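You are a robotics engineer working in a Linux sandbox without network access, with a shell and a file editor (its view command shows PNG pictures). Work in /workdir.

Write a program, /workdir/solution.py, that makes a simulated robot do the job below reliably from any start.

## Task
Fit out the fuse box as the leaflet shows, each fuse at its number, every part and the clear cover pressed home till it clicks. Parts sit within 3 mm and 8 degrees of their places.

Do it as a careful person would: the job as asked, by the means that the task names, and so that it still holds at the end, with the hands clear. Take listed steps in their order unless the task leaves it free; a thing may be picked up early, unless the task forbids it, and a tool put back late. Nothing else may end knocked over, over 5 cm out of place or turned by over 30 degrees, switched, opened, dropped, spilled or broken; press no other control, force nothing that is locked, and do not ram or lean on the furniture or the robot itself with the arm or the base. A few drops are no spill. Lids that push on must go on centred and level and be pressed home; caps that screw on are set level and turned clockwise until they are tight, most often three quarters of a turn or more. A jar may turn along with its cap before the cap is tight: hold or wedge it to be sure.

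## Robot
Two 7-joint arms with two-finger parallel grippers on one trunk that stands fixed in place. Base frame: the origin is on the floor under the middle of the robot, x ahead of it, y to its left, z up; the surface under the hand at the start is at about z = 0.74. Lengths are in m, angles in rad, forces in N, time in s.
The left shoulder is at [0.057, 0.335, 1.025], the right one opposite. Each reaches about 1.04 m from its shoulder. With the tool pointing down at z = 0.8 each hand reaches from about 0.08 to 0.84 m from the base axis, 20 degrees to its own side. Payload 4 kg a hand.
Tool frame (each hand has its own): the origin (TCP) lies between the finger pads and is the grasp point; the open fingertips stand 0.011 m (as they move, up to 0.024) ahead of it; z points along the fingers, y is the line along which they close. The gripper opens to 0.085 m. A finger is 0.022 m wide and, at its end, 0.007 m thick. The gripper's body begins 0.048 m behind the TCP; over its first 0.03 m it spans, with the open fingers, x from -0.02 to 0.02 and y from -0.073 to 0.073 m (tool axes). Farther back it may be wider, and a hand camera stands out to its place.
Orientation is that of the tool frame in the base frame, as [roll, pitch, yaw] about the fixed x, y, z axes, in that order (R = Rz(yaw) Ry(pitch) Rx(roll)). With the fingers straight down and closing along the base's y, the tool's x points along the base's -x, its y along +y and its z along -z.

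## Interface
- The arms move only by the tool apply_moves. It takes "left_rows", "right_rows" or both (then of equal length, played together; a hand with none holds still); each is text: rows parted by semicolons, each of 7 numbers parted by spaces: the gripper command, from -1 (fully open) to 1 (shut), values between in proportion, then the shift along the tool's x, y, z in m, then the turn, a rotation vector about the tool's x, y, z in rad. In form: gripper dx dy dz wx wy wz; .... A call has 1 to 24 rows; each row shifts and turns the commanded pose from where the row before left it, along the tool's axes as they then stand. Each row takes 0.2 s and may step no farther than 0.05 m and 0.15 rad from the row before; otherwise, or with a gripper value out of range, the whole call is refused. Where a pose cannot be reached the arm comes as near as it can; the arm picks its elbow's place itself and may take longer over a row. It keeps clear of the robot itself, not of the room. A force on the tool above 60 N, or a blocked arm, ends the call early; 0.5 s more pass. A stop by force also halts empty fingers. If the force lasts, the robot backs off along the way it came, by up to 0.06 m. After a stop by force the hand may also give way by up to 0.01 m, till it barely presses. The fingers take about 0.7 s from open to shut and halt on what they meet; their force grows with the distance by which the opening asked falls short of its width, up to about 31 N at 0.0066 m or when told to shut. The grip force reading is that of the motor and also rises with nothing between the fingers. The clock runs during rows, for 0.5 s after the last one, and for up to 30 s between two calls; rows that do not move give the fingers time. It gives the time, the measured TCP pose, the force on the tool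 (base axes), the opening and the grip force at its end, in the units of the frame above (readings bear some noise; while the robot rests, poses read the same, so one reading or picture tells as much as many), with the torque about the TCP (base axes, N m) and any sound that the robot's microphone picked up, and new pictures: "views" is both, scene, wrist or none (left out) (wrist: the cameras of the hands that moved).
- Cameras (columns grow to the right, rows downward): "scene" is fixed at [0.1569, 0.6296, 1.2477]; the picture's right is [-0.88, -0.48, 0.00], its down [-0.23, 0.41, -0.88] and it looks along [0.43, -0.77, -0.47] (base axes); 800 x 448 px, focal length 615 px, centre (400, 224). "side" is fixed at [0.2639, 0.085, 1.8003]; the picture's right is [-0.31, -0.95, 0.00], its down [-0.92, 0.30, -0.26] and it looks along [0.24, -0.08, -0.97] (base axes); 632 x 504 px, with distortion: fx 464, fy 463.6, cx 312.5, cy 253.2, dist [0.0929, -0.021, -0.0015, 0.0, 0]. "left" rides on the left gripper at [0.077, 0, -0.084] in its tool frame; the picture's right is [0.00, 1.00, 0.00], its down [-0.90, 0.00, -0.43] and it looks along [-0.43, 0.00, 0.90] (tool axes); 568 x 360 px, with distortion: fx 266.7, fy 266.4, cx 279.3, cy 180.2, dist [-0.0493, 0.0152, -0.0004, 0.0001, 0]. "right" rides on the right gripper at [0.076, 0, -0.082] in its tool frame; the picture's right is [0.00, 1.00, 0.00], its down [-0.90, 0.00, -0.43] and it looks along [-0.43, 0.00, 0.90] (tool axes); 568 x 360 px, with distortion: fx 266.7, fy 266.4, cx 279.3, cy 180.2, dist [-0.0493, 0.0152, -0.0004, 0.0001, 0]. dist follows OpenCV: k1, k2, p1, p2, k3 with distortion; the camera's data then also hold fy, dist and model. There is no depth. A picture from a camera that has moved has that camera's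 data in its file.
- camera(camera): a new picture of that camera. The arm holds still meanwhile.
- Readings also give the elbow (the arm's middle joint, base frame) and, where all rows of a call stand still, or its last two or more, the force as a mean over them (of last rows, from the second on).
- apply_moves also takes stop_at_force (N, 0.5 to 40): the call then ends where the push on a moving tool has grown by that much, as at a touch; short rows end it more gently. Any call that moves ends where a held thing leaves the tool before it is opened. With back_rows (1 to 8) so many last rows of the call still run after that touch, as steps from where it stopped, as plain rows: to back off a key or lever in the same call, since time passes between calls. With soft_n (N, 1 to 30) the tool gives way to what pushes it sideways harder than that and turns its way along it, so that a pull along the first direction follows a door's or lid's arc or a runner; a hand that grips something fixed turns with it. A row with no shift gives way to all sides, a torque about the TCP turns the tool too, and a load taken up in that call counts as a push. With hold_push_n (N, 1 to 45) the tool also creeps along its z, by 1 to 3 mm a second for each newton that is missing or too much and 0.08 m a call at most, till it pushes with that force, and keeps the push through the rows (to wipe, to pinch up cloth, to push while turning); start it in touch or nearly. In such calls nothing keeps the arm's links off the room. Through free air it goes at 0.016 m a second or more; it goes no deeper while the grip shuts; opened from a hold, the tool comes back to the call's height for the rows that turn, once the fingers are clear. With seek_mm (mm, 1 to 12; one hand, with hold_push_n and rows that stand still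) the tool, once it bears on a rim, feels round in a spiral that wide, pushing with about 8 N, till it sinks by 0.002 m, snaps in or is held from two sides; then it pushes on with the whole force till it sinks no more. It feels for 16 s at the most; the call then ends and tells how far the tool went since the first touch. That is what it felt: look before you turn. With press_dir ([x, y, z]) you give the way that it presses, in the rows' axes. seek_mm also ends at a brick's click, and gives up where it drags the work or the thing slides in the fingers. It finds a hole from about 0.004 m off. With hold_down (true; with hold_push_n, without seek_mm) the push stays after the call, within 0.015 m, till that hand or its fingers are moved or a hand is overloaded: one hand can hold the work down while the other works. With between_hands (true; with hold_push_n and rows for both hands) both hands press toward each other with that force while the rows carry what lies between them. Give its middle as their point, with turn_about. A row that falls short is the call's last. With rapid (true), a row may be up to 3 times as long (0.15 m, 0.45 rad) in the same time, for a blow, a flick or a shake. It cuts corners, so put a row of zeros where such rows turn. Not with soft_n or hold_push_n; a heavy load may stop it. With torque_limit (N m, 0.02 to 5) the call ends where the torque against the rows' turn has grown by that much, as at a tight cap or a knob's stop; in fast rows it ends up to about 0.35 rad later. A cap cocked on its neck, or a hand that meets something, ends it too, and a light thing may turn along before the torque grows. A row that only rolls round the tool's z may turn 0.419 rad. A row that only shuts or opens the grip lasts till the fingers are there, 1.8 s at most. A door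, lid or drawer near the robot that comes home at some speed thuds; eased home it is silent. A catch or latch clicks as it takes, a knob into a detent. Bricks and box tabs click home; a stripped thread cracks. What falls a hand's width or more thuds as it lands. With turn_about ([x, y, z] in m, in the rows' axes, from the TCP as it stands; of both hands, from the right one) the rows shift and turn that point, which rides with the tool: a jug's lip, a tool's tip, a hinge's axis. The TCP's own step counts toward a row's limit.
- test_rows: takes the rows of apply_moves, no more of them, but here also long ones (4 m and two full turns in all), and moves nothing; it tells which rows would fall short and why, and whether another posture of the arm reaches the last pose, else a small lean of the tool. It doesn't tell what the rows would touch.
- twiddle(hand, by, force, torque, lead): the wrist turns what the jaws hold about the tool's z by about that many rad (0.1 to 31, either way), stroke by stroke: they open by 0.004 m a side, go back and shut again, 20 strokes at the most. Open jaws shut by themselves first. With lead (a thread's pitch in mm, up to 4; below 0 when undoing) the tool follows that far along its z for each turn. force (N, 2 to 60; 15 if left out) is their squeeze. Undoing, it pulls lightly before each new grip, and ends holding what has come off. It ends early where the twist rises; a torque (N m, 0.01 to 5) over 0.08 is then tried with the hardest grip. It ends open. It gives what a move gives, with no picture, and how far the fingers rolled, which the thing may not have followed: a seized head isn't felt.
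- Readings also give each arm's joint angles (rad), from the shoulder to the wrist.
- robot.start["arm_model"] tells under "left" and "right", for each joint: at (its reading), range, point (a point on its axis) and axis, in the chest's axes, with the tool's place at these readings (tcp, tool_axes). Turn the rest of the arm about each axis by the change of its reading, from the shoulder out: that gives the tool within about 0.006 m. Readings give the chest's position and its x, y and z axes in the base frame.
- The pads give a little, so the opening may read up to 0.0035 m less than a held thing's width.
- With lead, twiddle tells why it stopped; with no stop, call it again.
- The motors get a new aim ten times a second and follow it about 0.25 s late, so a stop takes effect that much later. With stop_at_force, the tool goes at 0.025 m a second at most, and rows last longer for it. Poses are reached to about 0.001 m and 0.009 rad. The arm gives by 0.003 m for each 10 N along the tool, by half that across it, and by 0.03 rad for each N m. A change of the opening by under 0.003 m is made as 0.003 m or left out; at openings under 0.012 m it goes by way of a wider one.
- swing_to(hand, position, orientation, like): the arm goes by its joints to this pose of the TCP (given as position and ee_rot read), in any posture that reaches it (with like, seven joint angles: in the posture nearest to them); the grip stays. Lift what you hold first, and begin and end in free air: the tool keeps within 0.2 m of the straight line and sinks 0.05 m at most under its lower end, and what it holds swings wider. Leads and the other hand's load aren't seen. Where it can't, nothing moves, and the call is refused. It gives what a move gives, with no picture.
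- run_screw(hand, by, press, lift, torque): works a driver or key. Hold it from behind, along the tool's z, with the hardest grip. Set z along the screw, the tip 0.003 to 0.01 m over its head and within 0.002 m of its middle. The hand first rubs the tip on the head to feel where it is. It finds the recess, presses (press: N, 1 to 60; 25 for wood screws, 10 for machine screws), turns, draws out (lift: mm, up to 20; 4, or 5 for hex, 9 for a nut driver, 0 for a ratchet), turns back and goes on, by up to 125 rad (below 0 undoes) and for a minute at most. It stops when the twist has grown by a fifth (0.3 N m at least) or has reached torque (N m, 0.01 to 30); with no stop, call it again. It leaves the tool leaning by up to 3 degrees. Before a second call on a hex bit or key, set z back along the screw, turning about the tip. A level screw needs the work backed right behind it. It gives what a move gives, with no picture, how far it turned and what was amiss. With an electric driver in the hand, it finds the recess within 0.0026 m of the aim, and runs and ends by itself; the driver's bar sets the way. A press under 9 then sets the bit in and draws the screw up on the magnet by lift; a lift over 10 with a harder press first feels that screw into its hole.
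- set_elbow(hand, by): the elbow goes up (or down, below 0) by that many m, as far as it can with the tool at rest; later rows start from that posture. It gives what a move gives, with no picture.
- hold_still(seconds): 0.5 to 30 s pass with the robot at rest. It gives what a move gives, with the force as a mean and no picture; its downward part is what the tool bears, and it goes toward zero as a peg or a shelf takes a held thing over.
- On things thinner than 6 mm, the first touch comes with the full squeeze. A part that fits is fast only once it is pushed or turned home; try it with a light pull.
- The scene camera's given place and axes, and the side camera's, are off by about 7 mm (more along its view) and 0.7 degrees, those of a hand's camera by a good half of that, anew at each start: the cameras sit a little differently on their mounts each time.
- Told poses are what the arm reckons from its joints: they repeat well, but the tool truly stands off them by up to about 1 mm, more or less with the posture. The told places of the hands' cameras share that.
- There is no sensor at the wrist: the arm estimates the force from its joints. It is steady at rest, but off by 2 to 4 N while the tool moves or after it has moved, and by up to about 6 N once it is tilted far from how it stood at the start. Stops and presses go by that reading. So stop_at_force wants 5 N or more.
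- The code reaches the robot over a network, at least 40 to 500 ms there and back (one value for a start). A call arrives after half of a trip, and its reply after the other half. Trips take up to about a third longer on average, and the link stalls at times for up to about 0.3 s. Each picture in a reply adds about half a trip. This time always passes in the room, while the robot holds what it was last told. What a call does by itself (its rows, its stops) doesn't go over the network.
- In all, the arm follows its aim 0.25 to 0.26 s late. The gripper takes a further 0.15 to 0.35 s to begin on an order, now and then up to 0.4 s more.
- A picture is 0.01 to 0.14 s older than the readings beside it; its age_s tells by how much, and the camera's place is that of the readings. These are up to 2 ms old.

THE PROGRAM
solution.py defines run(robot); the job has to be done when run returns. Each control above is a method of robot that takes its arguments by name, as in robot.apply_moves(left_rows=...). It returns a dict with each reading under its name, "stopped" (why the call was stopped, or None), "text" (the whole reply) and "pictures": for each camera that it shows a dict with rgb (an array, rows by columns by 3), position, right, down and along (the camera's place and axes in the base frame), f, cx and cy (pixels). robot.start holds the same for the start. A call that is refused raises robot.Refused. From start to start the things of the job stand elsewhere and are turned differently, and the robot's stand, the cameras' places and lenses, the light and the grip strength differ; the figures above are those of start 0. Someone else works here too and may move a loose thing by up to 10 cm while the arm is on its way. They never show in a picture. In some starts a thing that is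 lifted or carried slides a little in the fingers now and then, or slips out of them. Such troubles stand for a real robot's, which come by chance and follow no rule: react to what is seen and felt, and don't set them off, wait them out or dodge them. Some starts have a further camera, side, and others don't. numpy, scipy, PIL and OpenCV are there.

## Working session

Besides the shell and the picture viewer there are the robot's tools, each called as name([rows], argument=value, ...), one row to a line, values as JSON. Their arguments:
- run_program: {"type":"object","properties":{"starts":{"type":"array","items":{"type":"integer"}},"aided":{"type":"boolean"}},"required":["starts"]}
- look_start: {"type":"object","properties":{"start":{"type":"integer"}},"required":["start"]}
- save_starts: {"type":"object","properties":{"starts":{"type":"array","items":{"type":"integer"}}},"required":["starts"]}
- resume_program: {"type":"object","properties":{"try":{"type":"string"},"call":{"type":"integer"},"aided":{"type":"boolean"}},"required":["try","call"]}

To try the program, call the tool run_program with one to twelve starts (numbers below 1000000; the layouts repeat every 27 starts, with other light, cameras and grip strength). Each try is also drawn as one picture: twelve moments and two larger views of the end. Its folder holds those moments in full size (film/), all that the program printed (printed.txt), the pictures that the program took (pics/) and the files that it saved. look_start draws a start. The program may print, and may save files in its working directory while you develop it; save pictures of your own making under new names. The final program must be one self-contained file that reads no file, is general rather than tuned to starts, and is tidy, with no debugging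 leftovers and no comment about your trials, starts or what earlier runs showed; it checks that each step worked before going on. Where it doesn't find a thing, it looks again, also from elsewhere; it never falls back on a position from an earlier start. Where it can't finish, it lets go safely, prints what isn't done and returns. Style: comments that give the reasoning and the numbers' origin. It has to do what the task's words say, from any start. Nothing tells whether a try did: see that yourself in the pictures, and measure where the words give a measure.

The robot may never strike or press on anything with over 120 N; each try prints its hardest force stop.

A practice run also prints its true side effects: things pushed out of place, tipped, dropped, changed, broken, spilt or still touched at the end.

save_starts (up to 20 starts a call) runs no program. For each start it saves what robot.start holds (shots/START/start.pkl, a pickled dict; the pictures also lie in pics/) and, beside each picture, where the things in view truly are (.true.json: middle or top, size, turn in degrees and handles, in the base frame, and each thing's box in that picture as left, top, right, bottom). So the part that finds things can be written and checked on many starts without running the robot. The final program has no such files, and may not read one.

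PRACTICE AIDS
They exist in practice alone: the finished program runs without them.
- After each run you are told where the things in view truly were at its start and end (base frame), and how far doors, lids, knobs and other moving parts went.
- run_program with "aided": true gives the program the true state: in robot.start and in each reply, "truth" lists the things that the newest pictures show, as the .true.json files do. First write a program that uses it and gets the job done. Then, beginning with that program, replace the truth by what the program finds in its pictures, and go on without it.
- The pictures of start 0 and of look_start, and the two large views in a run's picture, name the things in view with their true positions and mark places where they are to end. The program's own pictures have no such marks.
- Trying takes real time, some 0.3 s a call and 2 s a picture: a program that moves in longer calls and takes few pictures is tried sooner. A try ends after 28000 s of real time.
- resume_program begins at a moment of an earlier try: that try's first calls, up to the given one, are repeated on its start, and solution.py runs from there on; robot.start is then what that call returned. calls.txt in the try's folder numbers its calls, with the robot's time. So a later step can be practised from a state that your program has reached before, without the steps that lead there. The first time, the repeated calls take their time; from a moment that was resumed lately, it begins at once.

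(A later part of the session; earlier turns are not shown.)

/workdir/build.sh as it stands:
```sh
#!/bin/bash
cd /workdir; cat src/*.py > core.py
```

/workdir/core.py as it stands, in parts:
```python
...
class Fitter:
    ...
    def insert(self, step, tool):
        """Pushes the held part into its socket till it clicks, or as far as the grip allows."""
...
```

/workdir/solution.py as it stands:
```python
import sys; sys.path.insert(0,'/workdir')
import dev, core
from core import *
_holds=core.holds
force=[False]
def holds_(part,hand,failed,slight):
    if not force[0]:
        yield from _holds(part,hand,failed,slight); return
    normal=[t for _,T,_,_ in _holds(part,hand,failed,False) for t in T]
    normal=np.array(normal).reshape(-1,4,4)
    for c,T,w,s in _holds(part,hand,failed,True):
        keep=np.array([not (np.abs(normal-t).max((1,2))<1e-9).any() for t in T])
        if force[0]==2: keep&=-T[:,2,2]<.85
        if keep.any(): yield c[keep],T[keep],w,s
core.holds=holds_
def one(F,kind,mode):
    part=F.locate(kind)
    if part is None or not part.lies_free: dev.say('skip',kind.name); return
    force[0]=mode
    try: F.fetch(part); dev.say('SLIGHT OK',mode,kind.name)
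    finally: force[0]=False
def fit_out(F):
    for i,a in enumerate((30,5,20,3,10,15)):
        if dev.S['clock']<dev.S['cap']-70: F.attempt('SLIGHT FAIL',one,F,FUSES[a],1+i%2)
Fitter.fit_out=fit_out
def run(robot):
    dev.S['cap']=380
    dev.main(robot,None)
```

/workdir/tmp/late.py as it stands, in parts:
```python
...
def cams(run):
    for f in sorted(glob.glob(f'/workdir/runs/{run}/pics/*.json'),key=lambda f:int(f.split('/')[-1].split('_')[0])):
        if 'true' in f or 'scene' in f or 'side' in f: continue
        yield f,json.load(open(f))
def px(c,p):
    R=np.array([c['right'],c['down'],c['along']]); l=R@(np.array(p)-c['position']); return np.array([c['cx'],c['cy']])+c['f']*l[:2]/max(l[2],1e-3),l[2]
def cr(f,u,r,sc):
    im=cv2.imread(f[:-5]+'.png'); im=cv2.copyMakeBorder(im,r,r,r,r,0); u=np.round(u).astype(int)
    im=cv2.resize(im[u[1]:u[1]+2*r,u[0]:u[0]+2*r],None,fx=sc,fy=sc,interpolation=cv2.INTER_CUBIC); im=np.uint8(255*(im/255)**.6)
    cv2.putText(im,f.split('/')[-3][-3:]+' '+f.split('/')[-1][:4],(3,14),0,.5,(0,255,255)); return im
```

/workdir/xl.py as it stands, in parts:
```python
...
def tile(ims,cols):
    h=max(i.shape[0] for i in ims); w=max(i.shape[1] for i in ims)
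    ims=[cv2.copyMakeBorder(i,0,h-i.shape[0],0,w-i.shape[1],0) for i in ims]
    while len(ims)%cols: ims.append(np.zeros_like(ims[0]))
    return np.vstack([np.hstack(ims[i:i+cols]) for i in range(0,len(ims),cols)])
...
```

```bash
cd /workdir; grep -hE "^##|chosen" runs/053_start*/log.txt | cut -c1-150
```

```text
   chosen axis 2 off 18 lean 20 tilt -0 open 36 tiplow 740.8 aside -8 at [788.4 213.4 769.3]
## 123 t=171 cpu=42 real=224 SLIGHT OK 1 green 30 A fuse
   chosen axis 2 off 35 lean 40 tilt -0 open 35 tiplow 740.5 aside 11 at [605.  378.7 768.3]
## 141 t=196 cpu=44 real=256 SLIGHT OK 2 orange 5 A fuse
   chosen axis 2 off 0 lean 0 tilt -0 open 32 tiplow 741.7 aside 8 at [501.9  61.9 765.2]
## 170 t=246 cpu=47 real=305 SLIGHT FAIL: it slipped out of the fingers
## 171 t=247 cpu=48 real=307 SLIGHT FAIL: no hand can get at it
   chosen axis 2 off 0 lean 0 tilt -0 open 32 tiplow 741.6 aside 8 at [509.9 135.6 768.2]
## 201 t=292 cpu=52 real=360 SLIGHT OK 1 red 10 A fuse
## 212 t=304 cpu=55 real=377 skip blue 15 A fuse
## 212 t=304 cpu=55 real=377 Not fitted: black relay, white relay, white relay, black relay, flasher, igniter, diode, green 30 A fuse, blue 15 A fuse,
## 214 t=310 cpu=55 real=382 end
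   chosen axis 2 off 0 lean 0 tilt -0 open 32 tiplow 742.0 aside 8 at [489.2 268.  768. ]
## 117 t=196 cpu=36 real=236 SLIGHT OK 1 green 30 A fuse
   chosen axis 2 off 0 lean 40 tilt -0 open 32 tiplow 740.6 aside -8 at [398.6 285.5 768.2]
## 134 t=224 cpu=38 real=270 SLIGHT OK 2 orange 5 A fuse
   chosen axis 2 off 0 lean 0 tilt -0 open 32 tiplow 742.0 aside -8 at [480.3 126.1 765.6]
## 154 t=260 cpu=40 real=304 SLIGHT OK 1 yellow 20 A fuse
   chosen axis 2 off 0 lean 40 tilt -0 open 29 tiplow 740.4 aside -11 at [571.8 239.2 768.2]
## 175 t=299 cpu=42 real=341 SLIGHT OK 2 purple 3 A fuse
   chosen axis 2 off 0 lean 0 tilt -0 open 32 tiplow 742.0 aside -8 at [704.5 113.4 768. ]
## 203 t=349 cpu=48 real=400 SLIGHT OK 1 red 10 A fuse
## 203 t=349 cpu=48 real=400 Not fitted: black relay, white relay, white relay, black relay, flasher, igniter, diode, green 30 A fuse, blue 15 A fuse,
## 207 t=359 cpu=48 real=408 end
   chosen axis 2 off 0 lean 0 tilt -0 open 32 tiplow 741.6 aside -8 at [592.  327.6 767.6]
## 124 t=216 cpu=47 real=262 SLIGHT OK 1 green 30 A fuse
   chosen axis 2 off 0 lean 40 tilt -0 open 32 tiplow 740.3 aside -8 at [380.7 444.2 767.8]
## 145 t=259 cpu=49 real=305 SLIGHT OK 2 orange 5 A fuse
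   chosen axis 2 off 0 lean 0 tilt -0 open 32 tiplow 741.6 aside 8 at [408.6 280.6 767.6]
## 164 t=294 cpu=51 real=341 SLIGHT OK 1 yellow 20 A fuse
## 175 t=310 cpu=55 real=361 skip purple 3 A fuse
## 175 t=310 cpu=55 real=361 Not fitted: black relay, white relay, white relay, black relay, flasher, igniter, diode, green 30 A fuse, blue 15 A fuse,
## 177 t=317 cpu=55 real=366 end
## 91 t=117 cpu=37 real=165 SLIGHT FAIL: no hand can get at it
   chosen axis 2 off 18 lean 40 tilt -0 open 36 tiplow 741.0 aside 8 at [576.4 254.5 768.2]
## 110 t=175 cpu=39 real=215 SLIGHT OK 2 orange 5 A fuse
   chosen axis 2 off 0 lean 0 tilt -0 open 32 tiplow 742.0 aside -8 at [475.7  66.5 765.6]
## 132 t=214 cpu=41 real=262 SLIGHT OK 1 yellow 20 A fuse
   chosen axis 2 off 0 lean 40 tilt -0 open 32 tiplow 740.6 aside -8 at [689.3   2.6 765.7]
## 151 t=250 cpu=43 real=300 SLIGHT OK 2 purple 3 A fuse
   chosen axis 2 off 0 lean 20 tilt -0 open 32 tiplow 740.8 aside -8 at [724.8 -47.3 766.6]
## 169 t=278 cpu=44 real=329 SLIGHT OK 1 red 10 A fuse
   chosen axis 2 off 0 lean 40 tilt -0 open 32 tiplow 740.6 aside 11 at [652.4  49.2 768.2]
## 192 t=321 cpu=47 real=373 SLIGHT OK 2 blue 15 A fuse
## 192 t=321 cpu=47 real=373 Not fitted: black relay, white relay, white relay, black relay, flasher, igniter, diode, green 30 A fuse, blue 15 A fuse,
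## 198 t=337 cpu=47 real=388 end
```

```bash
cd /workdir; ./build.sh; cp core.py solution.py; cp core.py old/solution_054.py; rm -rf old/src_054; cp -r src old/src_054; python -c "import solution; print(solution.run)"; python tmp/unused.py; awk 'length>120' solution.py | wc -l; grep -nE "^import|^from|open\(|pickle|truth" solution.py; md5sum solution.py; wc -l solution.py; ls runs | grep -E "start3(2[4-9]|3[0-5])$"
```

```text
<function run at 0x7f6d6cb9cf40>
def run
always given spot_box near
0
6:from what is then seen. Lengths are in m and poses in the base frame, unless something else is said.
8:import functools
9:import itertools
10:import re
12:import cv2
13:import numpy as np
14:from scipy.ndimage import map_coordinates
15:from scipy.spatial.transform import Rotation
d007faabbcdc616079d413f457681f07  solution.py
2059 solution.py
```

run_program(starts=[324,325,326,327,328,329,330,331,332,333,334,335])

```text
start 324: the program ran to its end; ended at 1322 s after 908 calls; force stops 0; side effects: none; picture: runs/054_start324/film.png
truly, at the start (base frame, m): green thirty amp fuse middle [0.756, 0.234, 0.743], turned 56.0 degrees; blue fifteen amp fuse middle [0.583, 0.177, 0.743], turned 93.0 degrees; red ten amp fuse middle [0.741, 0.06, 0.743], turned 106.0 degrees; orange five amp fuse middle [0.42, 0.156, 0.743], turned -147.0 degrees; yellow twenty amp fuse middle [0.471, 0.11, 0.743], turned 118.0 degrees; red ten amp fuse middle [0.677, 0.249, 0.743], turned -59.0 degrees; purple three amp fuse middle [0.72, 0.149, 0.743], turned -118.0 degrees; blue fifteen amp fuse middle [0.7, 0.206, 0.743], turned 154.0 degrees; black relay middle [0.464, -0.447, 0.747], turned 179.0 degrees; white relay middle [0.721, -0.059, 0.747], turned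 -70.0 degrees; white relay middle [0.604, -0.62, 0.747], turned 140.0 degrees; black relay middle [0.808, -0.41, 0.747], turned 4.0 degrees; round flasher middle [0.424, -0.183, 0.754], turned -113.0 degrees; brown diode middle [0.658, -0.603, 0.745], turned -16.0 degrees; blue igniter middle [0.699, -0.345, 0.752], turned 26.0 degrees; clear fuse cover middle [0.824, 0.155, 0.753], turned 166.0 degrees
truly, at the end (base frame, m): green thirty amp fuse middle [0.547, -0.012, 0.775], turned -90.0 degrees; blue fifteen amp fuse middle [0.547, -0.028, 0.775], turned -90.0 degrees; red ten amp fuse middle [0.548, -0.044, 0.775], turned 90.0 degrees; orange five amp fuse middle [0.547, -0.06, 0.775], turned -90.0 degrees; yellow twenty amp fuse middle [0.547, -0.076, 0.775], turned -90.0 degrees; red ten amp fuse middle [0.547, -0.092, 0.775], turned -90.0 degrees; purple three amp fuse middle [0.547, -0.108, 0.775], turned -90.0 degrees; blue fifteen amp fuse middle [0.547, -0.124, 0.775], turned -90.0 degrees; black relay middle [0.615, -0.012, 0.781], turned -90.0 degrees; white relay middle [0.615, -0.084, 0.781], turned -90.0 degrees; white relay middle [0.615, -0.048, 0.781], turned -90.0 degrees; black relay middle [0.615, -0.12, 0.781], turned -90.0 degrees; round flasher middle [0.615, -0.162, 0.786], turned -90.0 degrees; brown diode middle [0.547, -0.166, 0.778], turned -90.0 degrees; blue igniter middle [0.583, -0.214, 0.79], turned -90.0 degrees; clear fuse cover middle [0.547, -0.068, 0.778], turned 90.0 degrees
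red 10 A fuse: it slipped out of the fingers
All parts are fitted and have clicked home.

start 325: the program ran to its end; ended at 1693 s after 947 calls; force stops 0; side effects: none; picture: runs/054_start325/film.png
truly, at the start (base frame, m): green thirty amp fuse middle [0.694, 0.281, 0.743], turned 175.0 degrees; blue fifteen amp fuse middle [0.47, 0.099, 0.743], turned -76.0 degrees; red ten amp fuse middle [0.585, 0.132, 0.743], turned -179.0 degrees; orange five amp fuse middle [0.423, 0.266, 0.743], turned -60.0 degrees; yellow twenty amp fuse middle [0.428, 0.053, 0.743], turned -16.0 degrees; red ten amp fuse middle [0.476, 0.189, 0.743], turned 38.0 degrees; purple three amp fuse middle [0.628, 0.21, 0.757], turned -90.0 degrees; blue fifteen amp fuse middle [0.582, 0.294, 0.743], turned -8.0 degrees; black relay middle [0.447, -0.496, 0.747], turned 81.0 degrees; white relay middle [0.601, -0.526, 0.747], turned 10.0 degrees; white relay middle [0.792, -0.404, 0.747], turned -55.0 degrees; black relay middle [0.844, -0.351, 0.747], turned -62.0 degrees; round flasher middle [0.747, -0.173, 0.754], turned -132.0 degrees; brown diode middle [0.464, -0.161, 0.745], turned -118.0 degrees; blue igniter middle [0.727, -0.092, 0.752], turned 78.0 degrees; clear fuse cover middle [0.706, 0.153, 0.753], turned -48.0 degrees
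truly, at the end (base frame, m): green thirty amp fuse middle [0.547, 0.038, 0.775], turned -90.0 degrees; blue fifteen amp fuse middle [0.547, 0.022, 0.775], turned -90.0 degrees; red ten amp fuse middle [0.547, 0.006, 0.775], turned -90.0 degrees; orange five amp fuse middle [0.548, -0.01, 0.775], turned -90.0 degrees; yellow twenty amp fuse middle [0.547, -0.026, 0.775], turned -90.0 degrees; red ten amp fuse middle [0.547, -0.042, 0.775], turned -90.0 degrees; purple three amp fuse middle [0.547, -0.058, 0.775], turned 90.0 degrees; blue fifteen amp fuse middle [0.547, -0.074, 0.775], turned -90.0 degrees; black relay middle [0.615, 0.038, 0.781], turned -90.0 degrees; white relay middle [0.615, 0.002, 0.781], turned -90.0 degrees; white relay middle [0.615, -0.034, 0.781], turned -90.0 degrees; black relay middle [0.615, -0.07, 0.781], turned -90.0 degrees; round flasher middle [0.615, -0.112, 0.786], turned -86.0 degrees; brown diode middle [0.547, -0.116, 0.778], turned -90.0 degrees; blue igniter middle [0.583, -0.164, 0.79], turned -90.0 degrees; clear fuse cover middle [0.547, -0.018, 0.778], turned -90.0 degrees
cover: no hand can get at it
All parts are fitted and have clicked home.

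start 326: the program ran to its end; ended at 2138 s after 1143 calls; force stops 0; side effects: none; picture: runs/054_start326/film.png
truly, at the start (base frame, m): green thirty amp fuse middle [0.678, 0.3, 0.757], turned -90.0 degrees; blue fifteen amp fuse middle [0.63, 0.266, 0.743], turned 148.0 degrees; red ten amp fuse middle [0.74, 0.142, 0.743], turned 103.0 degrees; orange five amp fuse middle [0.366, 0.303, 0.743], turned 1.0 degrees; yellow twenty amp fuse middle [0.386, 0.17, 0.743], turned -116.0 degrees; red ten amp fuse middle [0.734, 0.197, 0.743], turned 35.0 degrees; purple three amp fuse middle [0.678, 0.26, 0.757], turned -90.0 degrees; blue fifteen amp fuse middle [0.699, 0.376, 0.745], turned 7.0 degrees; black relay middle [0.741, 0.025, 0.747], turned -113.0 degrees; white relay middle [0.808, -0.253, 0.747], turned -35.0 degrees; white relay middle [0.494, -0.401, 0.747], turned 156.0 degrees; black relay middle [0.482, -0.2, 0.747], turned 160.0 degrees; round flasher middle [0.718, -0.534, 0.754], turned -58.0 degrees; brown diode middle [0.761, -0.201, 0.745], turned -95.0 degrees; blue igniter middle [0.457, -0.133, 0.752], turned 78.0 degrees; clear fuse cover middle [0.761, 0.302, 0.753], turned -87.0 degrees
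truly, at the end (base frame, m): green thirty amp fuse middle [0.598, 0.088, 0.775], turned 90.0 degrees; blue fifteen amp fuse middle [0.597, 0.072, 0.775], turned -90.0 degrees; red ten amp fuse middle [0.598, 0.056, 0.775], turned -90.0 degrees; orange five amp fuse middle [0.597, 0.04, 0.775], turned -90.0 degrees; yellow twenty amp fuse middle [0.597, 0.024, 0.775], turned -90.0 degrees; red ten amp fuse middle [0.597, 0.008, 0.775], turned -90.0 degrees; purple three amp fuse middle [0.597, -0.008, 0.775], turned 90.0 degrees; blue fifteen amp fuse middle [0.597, -0.024, 0.775], turned -90.0 degrees; black relay middle [0.665, -0.02, 0.781], turned -90.0 degrees; white relay middle [0.665, 0.016, 0.781], turned -90.0 degrees; white relay middle [0.665, 0.052, 0.781], turned 90.0 degrees; black relay middle [0.665, 0.088, 0.781], turned -90.0 degrees; round flasher middle [0.665, -0.062, 0.786], turned 91.0 degrees; blue igniter middle [0.633, -0.114, 0.79], turned -90.0 degrees; clear fuse cover middle [0.597, 0.032, 0.778], turned -90.0 degrees
white relay: it slipped out of the fingers
white relay: the fingers did not close on it as planned
igniter: it does not go in
red 10 A fuse: it has shifted in the fingers
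blue 15 A fuse: it slipped out of the fingers
blue 15 A fuse: it did not click home
All parts are fitted and have clicked home.

start 327: the program ran to its end; ended at 1625 s after 1115 calls; force stops 0; side effects: none; picture: runs/054_start327/film.png
truly, at the start (base frame, m): green thirty amp fuse middle [0.676, 0.176, 0.743], turned 150.0 degrees; blue fifteen amp fuse middle [0.351, -0.015, 0.743], turned 74.0 degrees; red ten amp fuse middle [0.713, 0.013, 0.743], turned -174.0 degrees; orange five amp fuse middle [0.451, 0.184, 0.743], turned 83.0 degrees; yellow twenty amp fuse middle [0.427, -0.064, 0.743], turned 28.0 degrees; red ten amp fuse middle [0.452, 0.081, 0.743], turned 178.0 degrees; purple three amp fuse middle [0.458, 0.005, 0.743], turned 50.0 degrees; blue fifteen amp fuse middle [0.464, 0.14, 0.743], turned -88.0 degrees; black relay middle [0.504, -0.357, 0.747], turned -46.0 degrees; white relay middle [0.696, -0.159, 0.747], turned -106.0 degrees; white relay middle [0.622, -0.355, 0.747], turned 46.0 degrees; black relay middle [0.706, -0.296, 0.747], turned 178.0 degrees; round flasher middle [0.588, -0.495, 0.754], turned 167.0 degrees; brown diode middle [0.415, -0.429, 0.745], turned -77.0 degrees; blue igniter middle [0.618, -0.667, 0.752], turned -148.0 degrees; clear fuse cover middle [0.736, 0.089, 0.753], turned 21.0 degrees
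truly, at the end (base frame, m): green thirty amp fuse middle [0.547, -0.062, 0.775], turned -90.0 degrees; blue fifteen amp fuse middle [0.547, -0.078, 0.775], turned -90.0 degrees; red ten amp fuse middle [0.547, -0.142, 0.775], turned -90.0 degrees; orange five amp fuse middle [0.547, -0.11, 0.775], turned -90.0 degrees; yellow twenty amp fuse middle [0.546, -0.126, 0.775], turned -90.0 degrees; red ten amp fuse middle [0.547, -0.094, 0.775], turned -90.0 degrees; purple three amp fuse middle [0.546, -0.158, 0.775], turned -90.0 degrees; blue fifteen amp fuse middle [0.546, -0.174, 0.775], turned -90.0 degrees; black relay middle [0.615, -0.062, 0.781], turned 90.0 degrees; white relay middle [0.615, -0.134, 0.781], turned 90.0 degrees; white relay middle [0.615, -0.098, 0.781], turned -90.0 degrees; black relay middle [0.615, -0.17, 0.781], turned 90.0 degrees; round flasher middle [0.615, -0.212, 0.786], turned -90.0 degrees; brown diode middle [0.547, -0.216, 0.778], turned -90.0 degrees; blue igniter middle [0.583, -0.264, 0.79], turned -90.0 degrees; clear fuse cover middle [0.547, -0.118, 0.778], turned -90.0 degrees
black relay: it slipped out of the fingers
white relay: it slipped out of the fingers
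black relay: it slipped out of the fingers
igniter: it slipped out of the fingers
red 10 A fuse: the fingers did not close on it as planned
red 10 A fuse: it slipped out of the fingers
All parts are fitted and have clicked home.

start 328: the program ran to its end; ended at 1475 s after 951 calls; force stops 0; side effects: none; picture: runs/054_start328/film.png
truly, at the start (base frame, m): green thirty amp fuse middle [0.59, 0.302, 0.743], turned 35.0 degrees; blue fifteen amp fuse middle [0.407, 0.237, 0.743], turned 26.0 degrees; red ten amp fuse middle [0.472, 0.105, 0.743], turned 107.0 degrees; orange five amp fuse middle [0.472, 0.284, 0.743], turned -117.0 degrees; yellow twenty amp fuse middle [0.474, 0.207, 0.743], turned 18.0 degrees; red ten amp fuse middle [0.528, 0.3, 0.757], turned -90.0 degrees; purple three amp fuse middle [0.595, 0.196, 0.743], turned -88.0 degrees; blue fifteen amp fuse middle [0.697, 0.327, 0.743], turned 94.0 degrees; black relay middle [0.735, -0.143, 0.747], turned -173.0 degrees; white relay middle [0.743, -0.004, 0.747], turned -55.0 degrees; white relay middle [0.663, -0.437, 0.748], turned 0.0 degrees; black relay middle [0.699, -0.09, 0.747], turned 168.0 degrees; round flasher middle [0.774, -0.289, 0.754], turned 11.0 degrees; brown diode middle [0.343, -0.377, 0.745], turned -16.0 degrees; blue igniter middle [0.43, -0.154, 0.752], turned -8.0 degrees; clear fuse cover middle [0.737, 0.182, 0.753], turned -95.0 degrees
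truly, at the end (base frame, m): green thirty amp fuse middle [0.546, 0.088, 0.775], turned -90.0 degrees; blue fifteen amp fuse middle [0.547, 0.072, 0.775], turned -90.0 degrees; red ten amp fuse middle [0.547, 0.056, 0.775], turned -90.0 degrees; orange five amp fuse middle [0.547, 0.04, 0.775], turned -90.0 degrees; yellow twenty amp fuse middle [0.547, 0.024, 0.775], turned -90.0 degrees; red ten amp fuse middle [0.547, 0.008, 0.775], turned -90.0 degrees; purple three amp fuse middle [0.547, -0.008, 0.775], turned -90.0 degrees; blue fifteen amp fuse middle [0.547, -0.024, 0.775], turned -90.0 degrees; black relay middle [0.615, 0.088, 0.781], turned -90.0 degrees; white relay middle [0.615, 0.016, 0.781], turned -90.0 degrees; white relay middle [0.615, 0.052, 0.781], turned -90.0 degrees; black relay middle [0.615, -0.02, 0.781], turned -90.0 degrees; round flasher middle [0.615, -0.062, 0.786], turned -87.0 degrees; brown diode middle [0.547, -0.066, 0.778], turned -90.0 degrees; blue igniter middle [0.583, -0.114, 0.79], turned -90.0 degrees; clear fuse cover middle [0.547, 0.032, 0.778], turned -90.0 degrees
yellow 20 A fuse: the fingers did not close on it as planned
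All parts are fitted and have clicked home.

start 329: the program ran to its end; ended at 1582 s after 1051 calls; force stops 0; side effects: none; picture: runs/054_start329/film.png
truly, at the start (base frame, m): green thirty amp fuse middle [0.788, 0.214, 0.743], turned 172.0 degrees; blue fifteen amp fuse middle [0.578, 0.26, 0.757], turned -90.0 degrees; red ten amp fuse middle [0.516, 0.131, 0.743], turned -135.0 degrees; orange five amp fuse middle [0.613, 0.379, 0.743], turned 50.0 degrees; yellow twenty amp fuse middle [0.5, 0.069, 0.743], turned 18.0 degrees; red ten amp fuse middle [0.516, 0.307, 0.743], turned 161.0 degrees; purple three amp fuse middle [0.638, 0.272, 0.743], turned 11.0 degrees; blue fifteen amp fuse middle [0.732, 0.251, 0.743], turned 147.0 degrees; black relay middle [0.468, -0.178, 0.747], turned 104.0 degrees; white relay middle [0.63, -0.233, 0.747], turned -105.0 degrees; white relay middle [0.509, -0.314, 0.747], turned -93.0 degrees; black relay middle [0.523, -0.111, 0.747], turned -46.0 degrees; round flasher middle [0.511, -0.027, 0.754], turned -14.0 degrees; brown diode middle [0.51, -0.252, 0.745], turned -35.0 degrees; blue igniter middle [0.809, -0.366, 0.752], turned -41.0 degrees; clear fuse cover middle [0.751, 0.102, 0.753], turned -94.0 degrees
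truly, at the end (base frame, m): green thirty amp fuse middle [0.596, 0.088, 0.775], turned -90.0 degrees; blue fifteen amp fuse middle [0.597, -0.024, 0.775], turned -90.0 degrees; red ten amp fuse middle [0.597, 0.056, 0.775], turned -90.0 degrees; orange five amp fuse middle [0.597, 0.04, 0.775], turned -90.0 degrees; yellow twenty amp fuse middle [0.596, 0.024, 0.775], turned -90.0 degrees; red ten amp fuse middle [0.597, 0.008, 0.775], turned -90.0 degrees; purple three amp fuse middle [0.597, -0.008, 0.775], turned -90.0 degrees; blue fifteen amp fuse middle [0.598, 0.072, 0.775], turned -90.0 degrees; black relay middle [0.665, 0.088, 0.781], turned -90.0 degrees; white relay middle [0.665, 0.016, 0.781], turned -90.0 degrees; white relay middle [0.665, 0.052, 0.781], turned -90.0 degrees; black relay middle [0.665, -0.02, 0.781], turned -90.0 degrees; round flasher middle [0.665, -0.062, 0.786], turned -92.0 degrees; brown diode middle [0.597, -0.066, 0.778], turned -90.0 degrees; blue igniter middle [0.633, -0.114, 0.79], turned -90.0 degrees; clear fuse cover middle [0.597, 0.032, 0.778], turned -90.0 degrees
white relay: the fingers did not close on it as planned
green 30 A fuse: it slipped out of the fingers
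red 10 A fuse: it has shifted in the fingers
blue 15 A fuse: the fingers did not close on it as planned
blue 15 A fuse: it slipped out of the fingers
All parts are fitted and have clicked home.

start 330: the program ran to its end; ended at 1745 s after 997 calls; force stops 0; side effects: none; picture: runs/054_start330/film.png
truly, at the start (base frame, m): green thirty amp fuse middle [0.482, 0.267, 0.743], turned 92.0 degrees; blue fifteen amp fuse middle [0.441, 0.127, 0.743], turned 177.0 degrees; red ten amp fuse middle [0.7, 0.107, 0.743], turned -41.0 degrees; orange five amp fuse middle [0.395, 0.278, 0.743], turned 150.0 degrees; yellow twenty amp fuse middle [0.48, 0.118, 0.743], turned -1.0 degrees; red ten amp fuse middle [0.539, 0.298, 0.759], turned -23.0 degrees; purple three amp fuse middle [0.576, 0.235, 0.743], turned -144.0 degrees; blue fifteen amp fuse middle [0.488, 0.336, 0.743], turned -46.0 degrees; black relay middle [0.747, -0.152, 0.747], turned 15.0 degrees; white relay middle [0.503, -0.549, 0.747], turned 153.0 degrees; white relay middle [0.675, -0.2, 0.747], turned -103.0 degrees; black relay middle [0.454, -0.279, 0.747], turned 4.0 degrees; round flasher middle [0.793, -0.311, 0.754], turned -58.0 degrees; brown diode middle [0.722, -0.035, 0.745], turned -147.0 degrees; blue igniter middle [0.381, -0.348, 0.752], turned 42.0 degrees; clear fuse cover middle [0.761, 0.235, 0.753], turned 157.0 degrees
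truly, at the end (base frame, m): green thirty amp fuse middle [0.548, 0.038, 0.775], turned -90.0 degrees; blue fifteen amp fuse middle [0.547, 0.022, 0.775], turned -90.0 degrees; red ten amp fuse middle [0.547, 0.006, 0.775], turned -90.0 degrees; orange five amp fuse middle [0.547, -0.01, 0.775], turned -90.0 degrees; yellow twenty amp fuse middle [0.547, -0.026, 0.775], turned -90.0 degrees; red ten amp fuse middle [0.547, -0.042, 0.775], turned 90.0 degrees; purple three amp fuse middle [0.547, -0.058, 0.775], turned -90.0 degrees; blue fifteen amp fuse middle [0.547, -0.074, 0.775], turned -90.0 degrees; black relay middle [0.615, -0.07, 0.781], turned -90.0 degrees; white relay middle [0.615, 0.002, 0.781], turned -90.0 degrees; white relay middle [0.615, -0.034, 0.781], turned -90.0 degrees; black relay middle [0.615, 0.038, 0.781], turned -90.0 degrees; round flasher middle [0.615, -0.112, 0.786], turned -93.0 degrees; brown diode middle [0.547, -0.116, 0.778], turned -90.0 degrees; blue igniter middle [0.583, -0.164, 0.79], turned -90.0 degrees; clear fuse cover middle [0.547, -0.018, 0.778], turned 90.0 degrees
orange 5 A fuse: the fingers did not close on it as planned
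red 10 A fuse: it slipped out of the fingers
red 10 A fuse: it slipped out of the fingers
red 10 A fuse: it slipped out of the fingers
All parts are fitted and have clicked home.

start 331: the program ran to its end; ended at 1463 s after 885 calls; force stops 0; side effects: none; picture: runs/054_start331/film.png
truly, at the start (base frame, m): green thirty amp fuse middle [0.583, 0.326, 0.743], turned -86.0 degrees; blue fifteen amp fuse middle [0.314, 0.279, 0.743], turned -109.0 degrees; red ten amp fuse middle [0.473, 0.159, 0.743], turned -137.0 degrees; orange five amp fuse middle [0.377, 0.452, 0.743], turned 24.0 degrees; yellow twenty amp fuse middle [0.414, 0.285, 0.743], turned -48.0 degrees; red ten amp fuse middle [0.43, 0.244, 0.743], turned 175.0 degrees; purple three amp fuse middle [0.628, 0.31, 0.757], turned -90.0 degrees; blue fifteen amp fuse middle [0.591, 0.384, 0.743], turned -154.0 degrees; black relay middle [0.703, -0.34, 0.747], turned 180.0 degrees; white relay middle [0.471, -0.358, 0.747], turned -157.0 degrees; white relay middle [0.661, -0.434, 0.747], turned -101.0 degrees; black relay middle [0.417, -0.048, 0.747], turned 171.0 degrees; round flasher middle [0.791, -0.188, 0.754], turned -135.0 degrees; brown diode middle [0.483, -0.009, 0.745], turned 73.0 degrees; blue igniter middle [0.57, -0.337, 0.756], turned -26.0 degrees; clear fuse cover middle [0.702, 0.346, 0.753], turned 73.0 degrees
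truly, at the end (base frame, m): green thirty amp fuse middle [0.547, 0.138, 0.775], turned -90.0 degrees; blue fifteen amp fuse middle [0.547, 0.122, 0.775], turned -90.0 degrees; red ten amp fuse middle [0.547, 0.106, 0.775], turned -90.0 degrees; orange five amp fuse middle [0.547, 0.09, 0.775], turned -90.0 degrees; yellow twenty amp fuse middle [0.547, 0.074, 0.775], turned -90.0 degrees; red ten amp fuse middle [0.547, 0.058, 0.775], turned -90.0 degrees; purple three amp fuse middle [0.547, 0.042, 0.775], turned 90.0 degrees; blue fifteen amp fuse middle [0.547, 0.026, 0.775], turned -90.0 degrees; black relay middle [0.615, 0.138, 0.781], turned -90.0 degrees; white relay middle [0.615, 0.102, 0.781], turned -90.0 degrees; white relay middle [0.615, 0.066, 0.781], turned -90.0 degrees; black relay middle [0.615, 0.03, 0.781], turned -90.0 degrees; round flasher middle [0.615, -0.012, 0.786], turned -90.0 degrees; brown diode middle [0.547, -0.016, 0.778], turned -90.0 degrees; blue igniter middle [0.583, -0.064, 0.79], turned -90.0 degrees; clear fuse cover middle [0.547, 0.082, 0.778], turned -90.0 degrees
white relay: it does not lie as was thought
black relay: it does not lie as was thought
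All parts are fitted and have clicked home.

start 332: the program ran to its end; ended at 1606 s after 1074 calls; force stops 0; side effects: none; picture: runs/054_start332/film.png
truly, at the start (base frame, m): green thirty amp fuse middle [0.658, 0.173, 0.743], turned 0.0 degrees; blue fifteen amp fuse middle [0.66, 0.046, 0.743], turned 75.0 degrees; red ten amp fuse middle [0.726, -0.048, 0.743], turned -48.0 degrees; orange five amp fuse middle [0.588, 0.257, 0.743], turned 86.0 degrees; yellow twenty amp fuse middle [0.483, 0.062, 0.743], turned 57.0 degrees; red ten amp fuse middle [0.356, 0.054, 0.743], turned 47.0 degrees; purple three amp fuse middle [0.696, -0.004, 0.743], turned -141.0 degrees; blue fifteen amp fuse middle [0.655, 0.258, 0.743], turned 35.0 degrees; black relay middle [0.694, -0.407, 0.747], turned -60.0 degrees; white relay middle [0.721, -0.238, 0.747], turned 169.0 degrees; white relay middle [0.587, -0.613, 0.747], turned -99.0 degrees; black relay middle [0.563, -0.47, 0.747], turned 118.0 degrees; round flasher middle [0.396, -0.237, 0.754], turned 166.0 degrees; brown diode middle [0.735, -0.314, 0.745], turned -116.0 degrees; blue igniter middle [0.53, -0.342, 0.752], turned 46.0 degrees; clear fuse cover middle [0.74, 0.13, 0.753], turned -72.0 degrees
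truly, at the end (base frame, m): green thirty amp fuse middle [0.547, -0.062, 0.775], turned -90.0 degrees; blue fifteen amp fuse middle [0.546, -0.078, 0.775], turned -90.0 degrees; red ten amp fuse middle [0.548, -0.094, 0.775], turned -90.0 degrees; orange five amp fuse middle [0.547, -0.11, 0.775], turned -90.0 degrees; yellow twenty amp fuse middle [0.547, -0.126, 0.775], turned 90.0 degrees; red ten amp fuse middle [0.547, -0.142, 0.775], turned -90.0 degrees; purple three amp fuse middle [0.546, -0.158, 0.775], turned -90.0 degrees; blue fifteen amp fuse middle [0.546, -0.174, 0.775], turned -90.0 degrees; black relay middle [0.615, -0.17, 0.781], turned -90.0 degrees; white relay middle [0.615, -0.134, 0.781], turned -90.0 degrees; white relay middle [0.615, -0.098, 0.781], turned -90.0 degrees; black relay middle [0.615, -0.062, 0.781], turned -90.0 degrees; round flasher middle [0.615, -0.212, 0.786], turned 88.0 degrees; brown diode middle [0.547, -0.216, 0.778], turned -90.0 degrees; blue igniter middle [0.583, -0.264, 0.79], turned -90.0 degrees; clear fuse cover middle [0.547, -0.118, 0.778], turned -90.0 degrees
flasher: it slipped out of the fingers
green 30 A fuse: it slipped out of the fingers
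green 30 A fuse: it did not click home
blue 15 A fuse: it slipped out of the fingers
yellow 20 A fuse: it slipped out of the fingers
yellow 20 A fuse: the right arm stopped: stopped in row 1 (right hand): the held thing left the tool; the commanded pose is now the measured one
All parts are fitted and have clicked home.

start 333: the program ran to its end; ended at 1703 s after 1081 calls; force stops 0; side effects: none; picture: runs/054_start333/film.png
truly, at the start (base frame, m): green thirty amp fuse middle [0.628, 0.3, 0.757], turned -90.0 degrees; blue fifteen amp fuse middle [0.415, 0.158, 0.743], turned -143.0 degrees; red ten amp fuse middle [0.7, 0.095, 0.743], turned -154.0 degrees; orange five amp fuse middle [0.381, 0.346, 0.743], turned 87.0 degrees; yellow twenty amp fuse middle [0.406, 0.221, 0.743], turned 6.0 degrees; red ten amp fuse middle [0.386, 0.284, 0.743], turned 87.0 degrees; purple three amp fuse middle [0.706, 0.198, 0.743], turned -179.0 degrees; blue fifteen amp fuse middle [0.589, 0.297, 0.743], turned -118.0 degrees; black relay middle [0.67, -0.156, 0.752], turned -5.0 degrees; white relay middle [0.444, -0.173, 0.747], turned 179.0 degrees; white relay middle [0.725, -0.287, 0.747], turned 38.0 degrees; black relay middle [0.423, 0.027, 0.747], turned -41.0 degrees; round flasher middle [0.755, -0.416, 0.754], turned 48.0 degrees; brown diode middle [0.421, -0.126, 0.745], turned 24.0 degrees; blue igniter middle [0.338, -0.28, 0.752], turned 46.0 degrees; clear fuse cover middle [0.757, 0.268, 0.753], turned 166.0 degrees
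truly, at the end (base frame, m): green thirty amp fuse middle [0.547, 0.088, 0.775], turned -90.0 degrees; blue fifteen amp fuse middle [0.547, 0.072, 0.775], turned -90.0 degrees; red ten amp fuse middle [0.548, 0.056, 0.775], turned -90.0 degrees; orange five amp fuse middle [0.547, 0.04, 0.775], turned -90.0 degrees; yellow twenty amp fuse middle [0.547, 0.024, 0.775], turned 90.0 degrees; red ten amp fuse middle [0.547, 0.008, 0.775], turned -90.0 degrees; purple three amp fuse middle [0.547, -0.008, 0.775], turned -90.0 degrees; blue fifteen amp fuse middle [0.547, -0.024, 0.775], turned -90.0 degrees; black relay middle [0.615, 0.088, 0.781], turned -90.0 degrees; white relay middle [0.615, 0.052, 0.781], turned -90.0 degrees; white relay middle [0.615, 0.016, 0.781], turned -90.0 degrees; black relay middle [0.615, -0.02, 0.781], turned -90.0 degrees; round flasher middle [0.615, -0.062, 0.786], turned -90.0 degrees; brown diode middle [0.547, -0.066, 0.778], turned -90.0 degrees; blue igniter middle [0.583, -0.114, 0.79], turned -90.0 degrees; clear fuse cover middle [0.547, 0.032, 0.778], turned 90.0 degrees
diode: it slipped out of the fingers
blue 15 A fuse: it slipped out of the fingers
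blue 15 A fuse: it slipped out of the fingers
blue 15 A fuse: it slipped out of the fingers
blue 15 A fuse: it did not click home
yellow 20 A fuse: it slipped out of the fingers
yellow 20 A fuse: it slipped out of the fingers
yellow 20 A fuse: it did not click home
yellow 20 A fuse: it slipped out of the fingers
All parts are fitted and have clicked home.

start 334: the program ran to its end; ended at 1697 s after 997 calls; force stops 0; side effects: none; picture: runs/054_start334/film.png
truly, at the start (base frame, m): green thirty amp fuse middle [0.678, 0.2, 0.757], turned -90.0 degrees; blue fifteen amp fuse middle [0.51, 0.137, 0.743], turned 152.0 degrees; red ten amp fuse middle [0.674, 0.08, 0.747], turned -120.0 degrees; orange five amp fuse middle [0.437, 0.185, 0.743], turned 63.0 degrees; yellow twenty amp fuse middle [0.636, 0.07, 0.743], turned 107.0 degrees; red ten amp fuse middle [0.578, 0.2, 0.757], turned -90.0 degrees; purple three amp fuse middle [0.678, 0.16, 0.757], turned -90.0 degrees; blue fifteen amp fuse middle [0.736, 0.252, 0.743], turned -47.0 degrees; black relay middle [0.51, -0.506, 0.747], turned -24.0 degrees; white relay middle [0.565, -0.561, 0.747], turned 126.0 degrees; white relay middle [0.756, -0.161, 0.747], turned 20.0 degrees; black relay middle [0.78, -0.25, 0.747], turned -37.0 degrees; round flasher middle [0.722, -0.408, 0.754], turned 110.0 degrees; brown diode middle [0.691, -0.306, 0.745], turned 78.0 degrees; blue igniter middle [0.509, -0.162, 0.752], turned 21.0 degrees; clear fuse cover middle [0.836, 0.162, 0.753], turned -17.0 degrees
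truly, at the end (base frame, m): green thirty amp fuse middle [0.597, -0.012, 0.775], turned -90.0 degrees; blue fifteen amp fuse middle [0.597, -0.028, 0.775], turned -90.0 degrees; red ten amp fuse middle [0.597, -0.044, 0.775], turned -90.0 degrees; orange five amp fuse middle [0.597, -0.06, 0.775], turned -90.0 degrees; yellow twenty amp fuse middle [0.597, -0.076, 0.775], turned -90.0 degrees; red ten amp fuse middle [0.597, -0.092, 0.775], turned 90.0 degrees; purple three amp fuse middle [0.597, -0.108, 0.775], turned -90.0 degrees; blue fifteen amp fuse middle [0.596, -0.124, 0.775], turned -90.0 degrees; black relay middle [0.665, -0.012, 0.781], turned -90.0 degrees; white relay middle [0.665, -0.048, 0.781], turned -90.0 degrees; white relay middle [0.665, -0.084, 0.781], turned -90.0 degrees; black relay middle [0.665, -0.12, 0.781], turned -90.0 degrees; round flasher middle [0.665, -0.162, 0.786], turned -91.0 degrees; brown diode middle [0.597, -0.166, 0.778], turned -90.0 degrees; blue igniter middle [0.633, -0.214, 0.79], turned -90.0 degrees; clear fuse cover middle [0.597, -0.068, 0.778], turned -90.0 degrees
white relay: it does not lie as was thought
All parts are fitted and have clicked home.

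start 335: the program ran to its end; ended at 1524 s after 1011 calls; force stops 0; side effects: none; picture: runs/054_start335/film.png
truly, at the start (base frame, m): green thirty amp fuse middle [0.452, 0.23, 0.743], turned 134.0 degrees; blue fifteen amp fuse middle [0.528, 0.31, 0.757], turned -90.0 degrees; red ten amp fuse middle [0.719, 0.164, 0.743], turned -32.0 degrees; orange five amp fuse middle [0.493, 0.396, 0.743], turned -177.0 degrees; yellow twenty amp fuse middle [0.538, 0.225, 0.746], turned -90.0 degrees; red ten amp fuse middle [0.485, 0.334, 0.743], turned 92.0 degrees; purple three amp fuse middle [0.628, 0.31, 0.757], turned -90.0 degrees; blue fifteen amp fuse middle [0.657, 0.396, 0.743], turned -112.0 degrees; black relay middle [0.71, -0.457, 0.747], turned 119.0 degrees; white relay middle [0.427, -0.123, 0.747], turned 68.0 degrees; white relay middle [0.691, -0.07, 0.747], turned -66.0 degrees; black relay middle [0.731, -0.132, 0.747], turned -133.0 degrees; round flasher middle [0.612, -0.164, 0.757], turned 93.0 degrees; brown diode middle [0.482, -0.059, 0.745], turned 152.0 degrees; blue igniter middle [0.725, -0.229, 0.752], turned -72.0 degrees; clear fuse cover middle [0.723, 0.343, 0.753], turned -106.0 degrees
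truly, at the end (base frame, m): green thirty amp fuse middle [0.547, 0.138, 0.775], turned -90.0 degrees; blue fifteen amp fuse middle [0.547, 0.122, 0.775], turned 90.0 degrees; red ten amp fuse middle [0.548, 0.106, 0.775], turned -90.0 degrees; orange five amp fuse middle [0.548, 0.09, 0.775], turned -90.0 degrees; yellow twenty amp fuse middle [0.547, 0.074, 0.775], turned -90.0 degrees; red ten amp fuse middle [0.547, 0.058, 0.775], turned -90.0 degrees; purple three amp fuse middle [0.547, 0.042, 0.775], turned 90.0 degrees; blue fifteen amp fuse middle [0.548, 0.026, 0.775], turned -90.0 degrees; black relay middle [0.615, 0.138, 0.781], turned -90.0 degrees; white relay middle [0.615, 0.102, 0.781], turned -90.0 degrees; white relay middle [0.615, 0.066, 0.781], turned -90.0 degrees; black relay middle [0.615, 0.03, 0.781], turned -90.0 degrees; round flasher middle [0.615, -0.012, 0.786], turned -88.0 degrees; brown diode middle [0.547, -0.016, 0.778], turned -90.0 degrees; blue igniter middle [0.583, -0.064, 0.79], turned -90.0 degrees; clear fuse cover middle [0.547, 0.082, 0.778], turned 90.0 degrees
yellow 20 A fuse: the fingers did not close on it as planned
All parts are fitted and have clicked home.
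```

```bash
cd /workdir; md5sum solution.py runs/054_start326/solution.py; cat tmp/late.py | head -30; ls runs/054_start326/pics | tail -12; ls runs/054_start326/film
```

```text
d007faabbcdc616079d413f457681f07  solution.py
d007faabbcdc616079d413f457681f07  runs/054_start326/solution.py
import sys,glob,json,cv2,numpy as np
def cams(run):
    for f in sorted(glob.glob(f'/workdir/runs/{run}/pics/*.json'),key=lambda f:int(f.split('/')[-1].split('_')[0])):
        if 'true' in f or 'scene' in f or 'side' in f: continue
        yield f,json.load(open(f))
def px(c,p):
    R=np.array([c['right'],c['down'],c['along']]); l=R@(np.array(p)-c['position']); return np.array([c['cx'],c['cy']])+c['f']*l[:2]/max(l[2],1e-3),l[2]
def cr(f,u,r,sc):
    im=cv2.imread(f[:-5]+'.png'); im=cv2.copyMakeBorder(im,r,r,r,r,0); u=np.round(u).astype(int)
    im=cv2.resize(im[u[1]:u[1]+2*r,u[0]:u[0]+2*r],None,fx=sc,fy=sc,interpolation=cv2.INTER_CUBIC); im=np.uint8(255*(im/255)**.6)
    cv2.putText(im,f.split('/')[-3][-3:]+' '+f.split('/')[-1][:4],(3,14),0,.5,(0,255,255)); return im
945_left.json
945_left.png
952_right.json
952_right.png
962_right.json
962_right.png
972_right.json
972_right.png
976_right.json
976_right.png
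985_right.json
985_right.png
00_0s.png
01_56s.png
02_110s.png
03_197s.png
04_308s.png
05_479s.png
06_774s.png
07_955s.png
08_1177s.png
09_1451s.png
10_1787s.png
11_2138s.png
```

View /workdir/runs/054_start326/film.png

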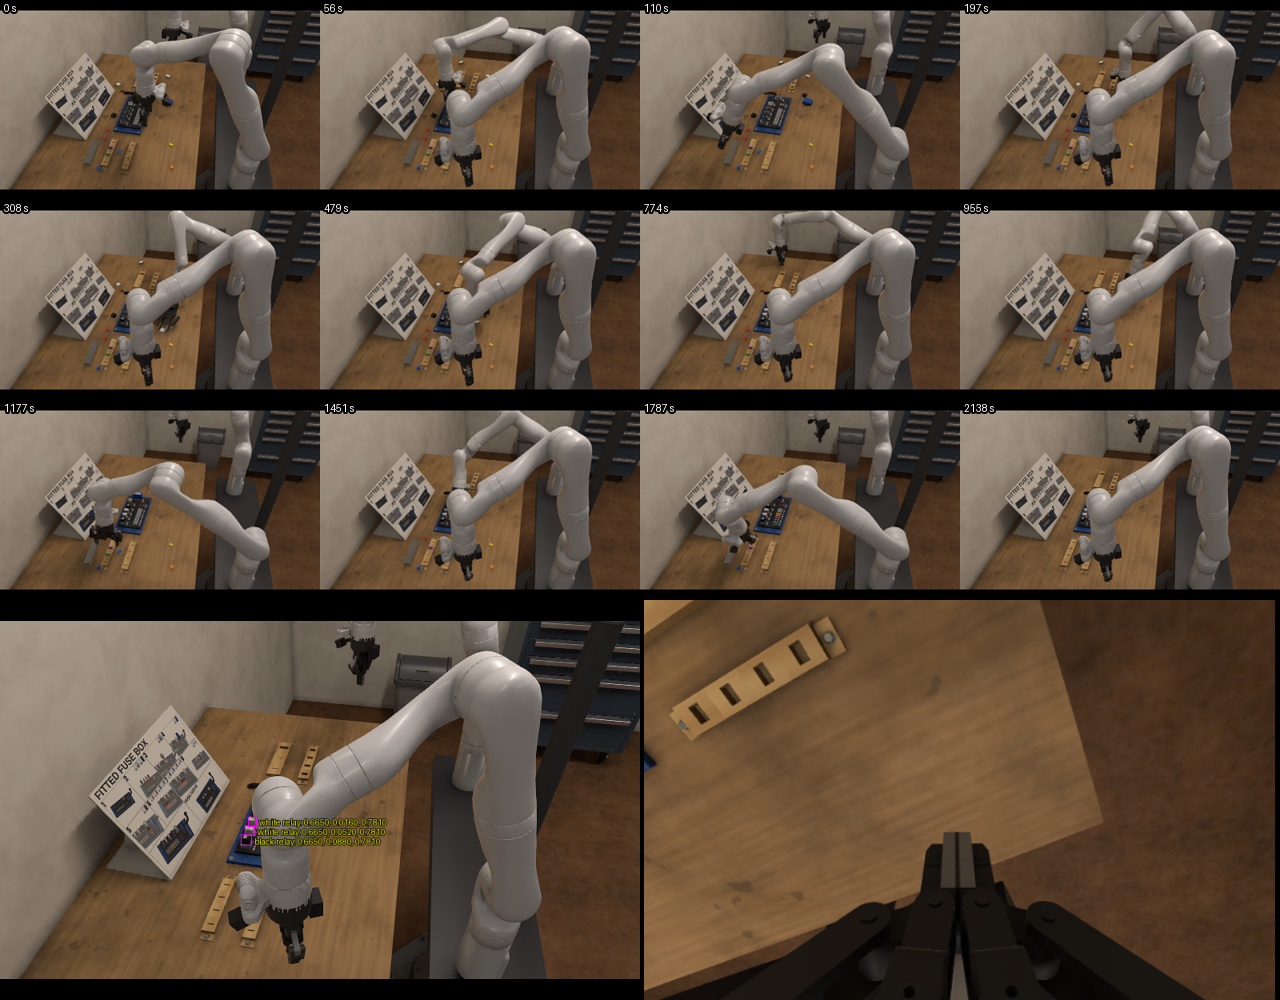

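```bash
cd /workdir; cat > tmp/l2.py <<'E'
import sys; sys.path.insert(0,'/workdir/tmp')
from late import *
from xl import tile
rows=[]
for run,p in (('054_start326',(0.597,-0.066,0.78)),('054_start329',(0.597,-0.066,0.78))):
    ims=[]
    for f,c in cams(run):
        u,d=px(c,p)
        if .05<d<.3 and 40<u[0]<530 and 30<u[1]<330: ims.append((f,u,d))
    print(run,[(f.split('/')[-1],round(d,2)) for f,u,d in ims[-8:]], list(cams(run))[-1][0])
    rows+= [cr(f,u,50,3) for f,u,d in ims[-(8 if '326' in run else 4):]]
cv2.imwrite('tmp/t.png',tile(rows,4))
E
python tmp/l2.py
```

```text
054_start326 [('263_left.json', np.float64(0.2)), ('278_right.json', np.float64(0.22)), ('281_right.json', np.float64(0.22)), ('286_right.json', np.float64(0.29)), ('535_right.json', np.float64(0.2)), ('540_right.json', np.float64(0.24)), ('548_right.json', np.float64(0.2)), ('1107_right.json', np.float64(0.26))] /workdir/runs/054_start326/pics/1182_right.json
054_start329 [('132_right.json', np.float64(0.18)), ('251_right.json', np.float64(0.17)), ('297_right.json', np.float64(0.15)), ('344_right.json', np.float64(0.21)), ('347_right.json', np.float64(0.18)), ('352_right.json', np.float64(0.14)), ('551_left.json', np.float64(0.27)), ('986_left.json', np.float64(0.25))] /workdir/runs/054_start329/pics/1092_right.json
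```

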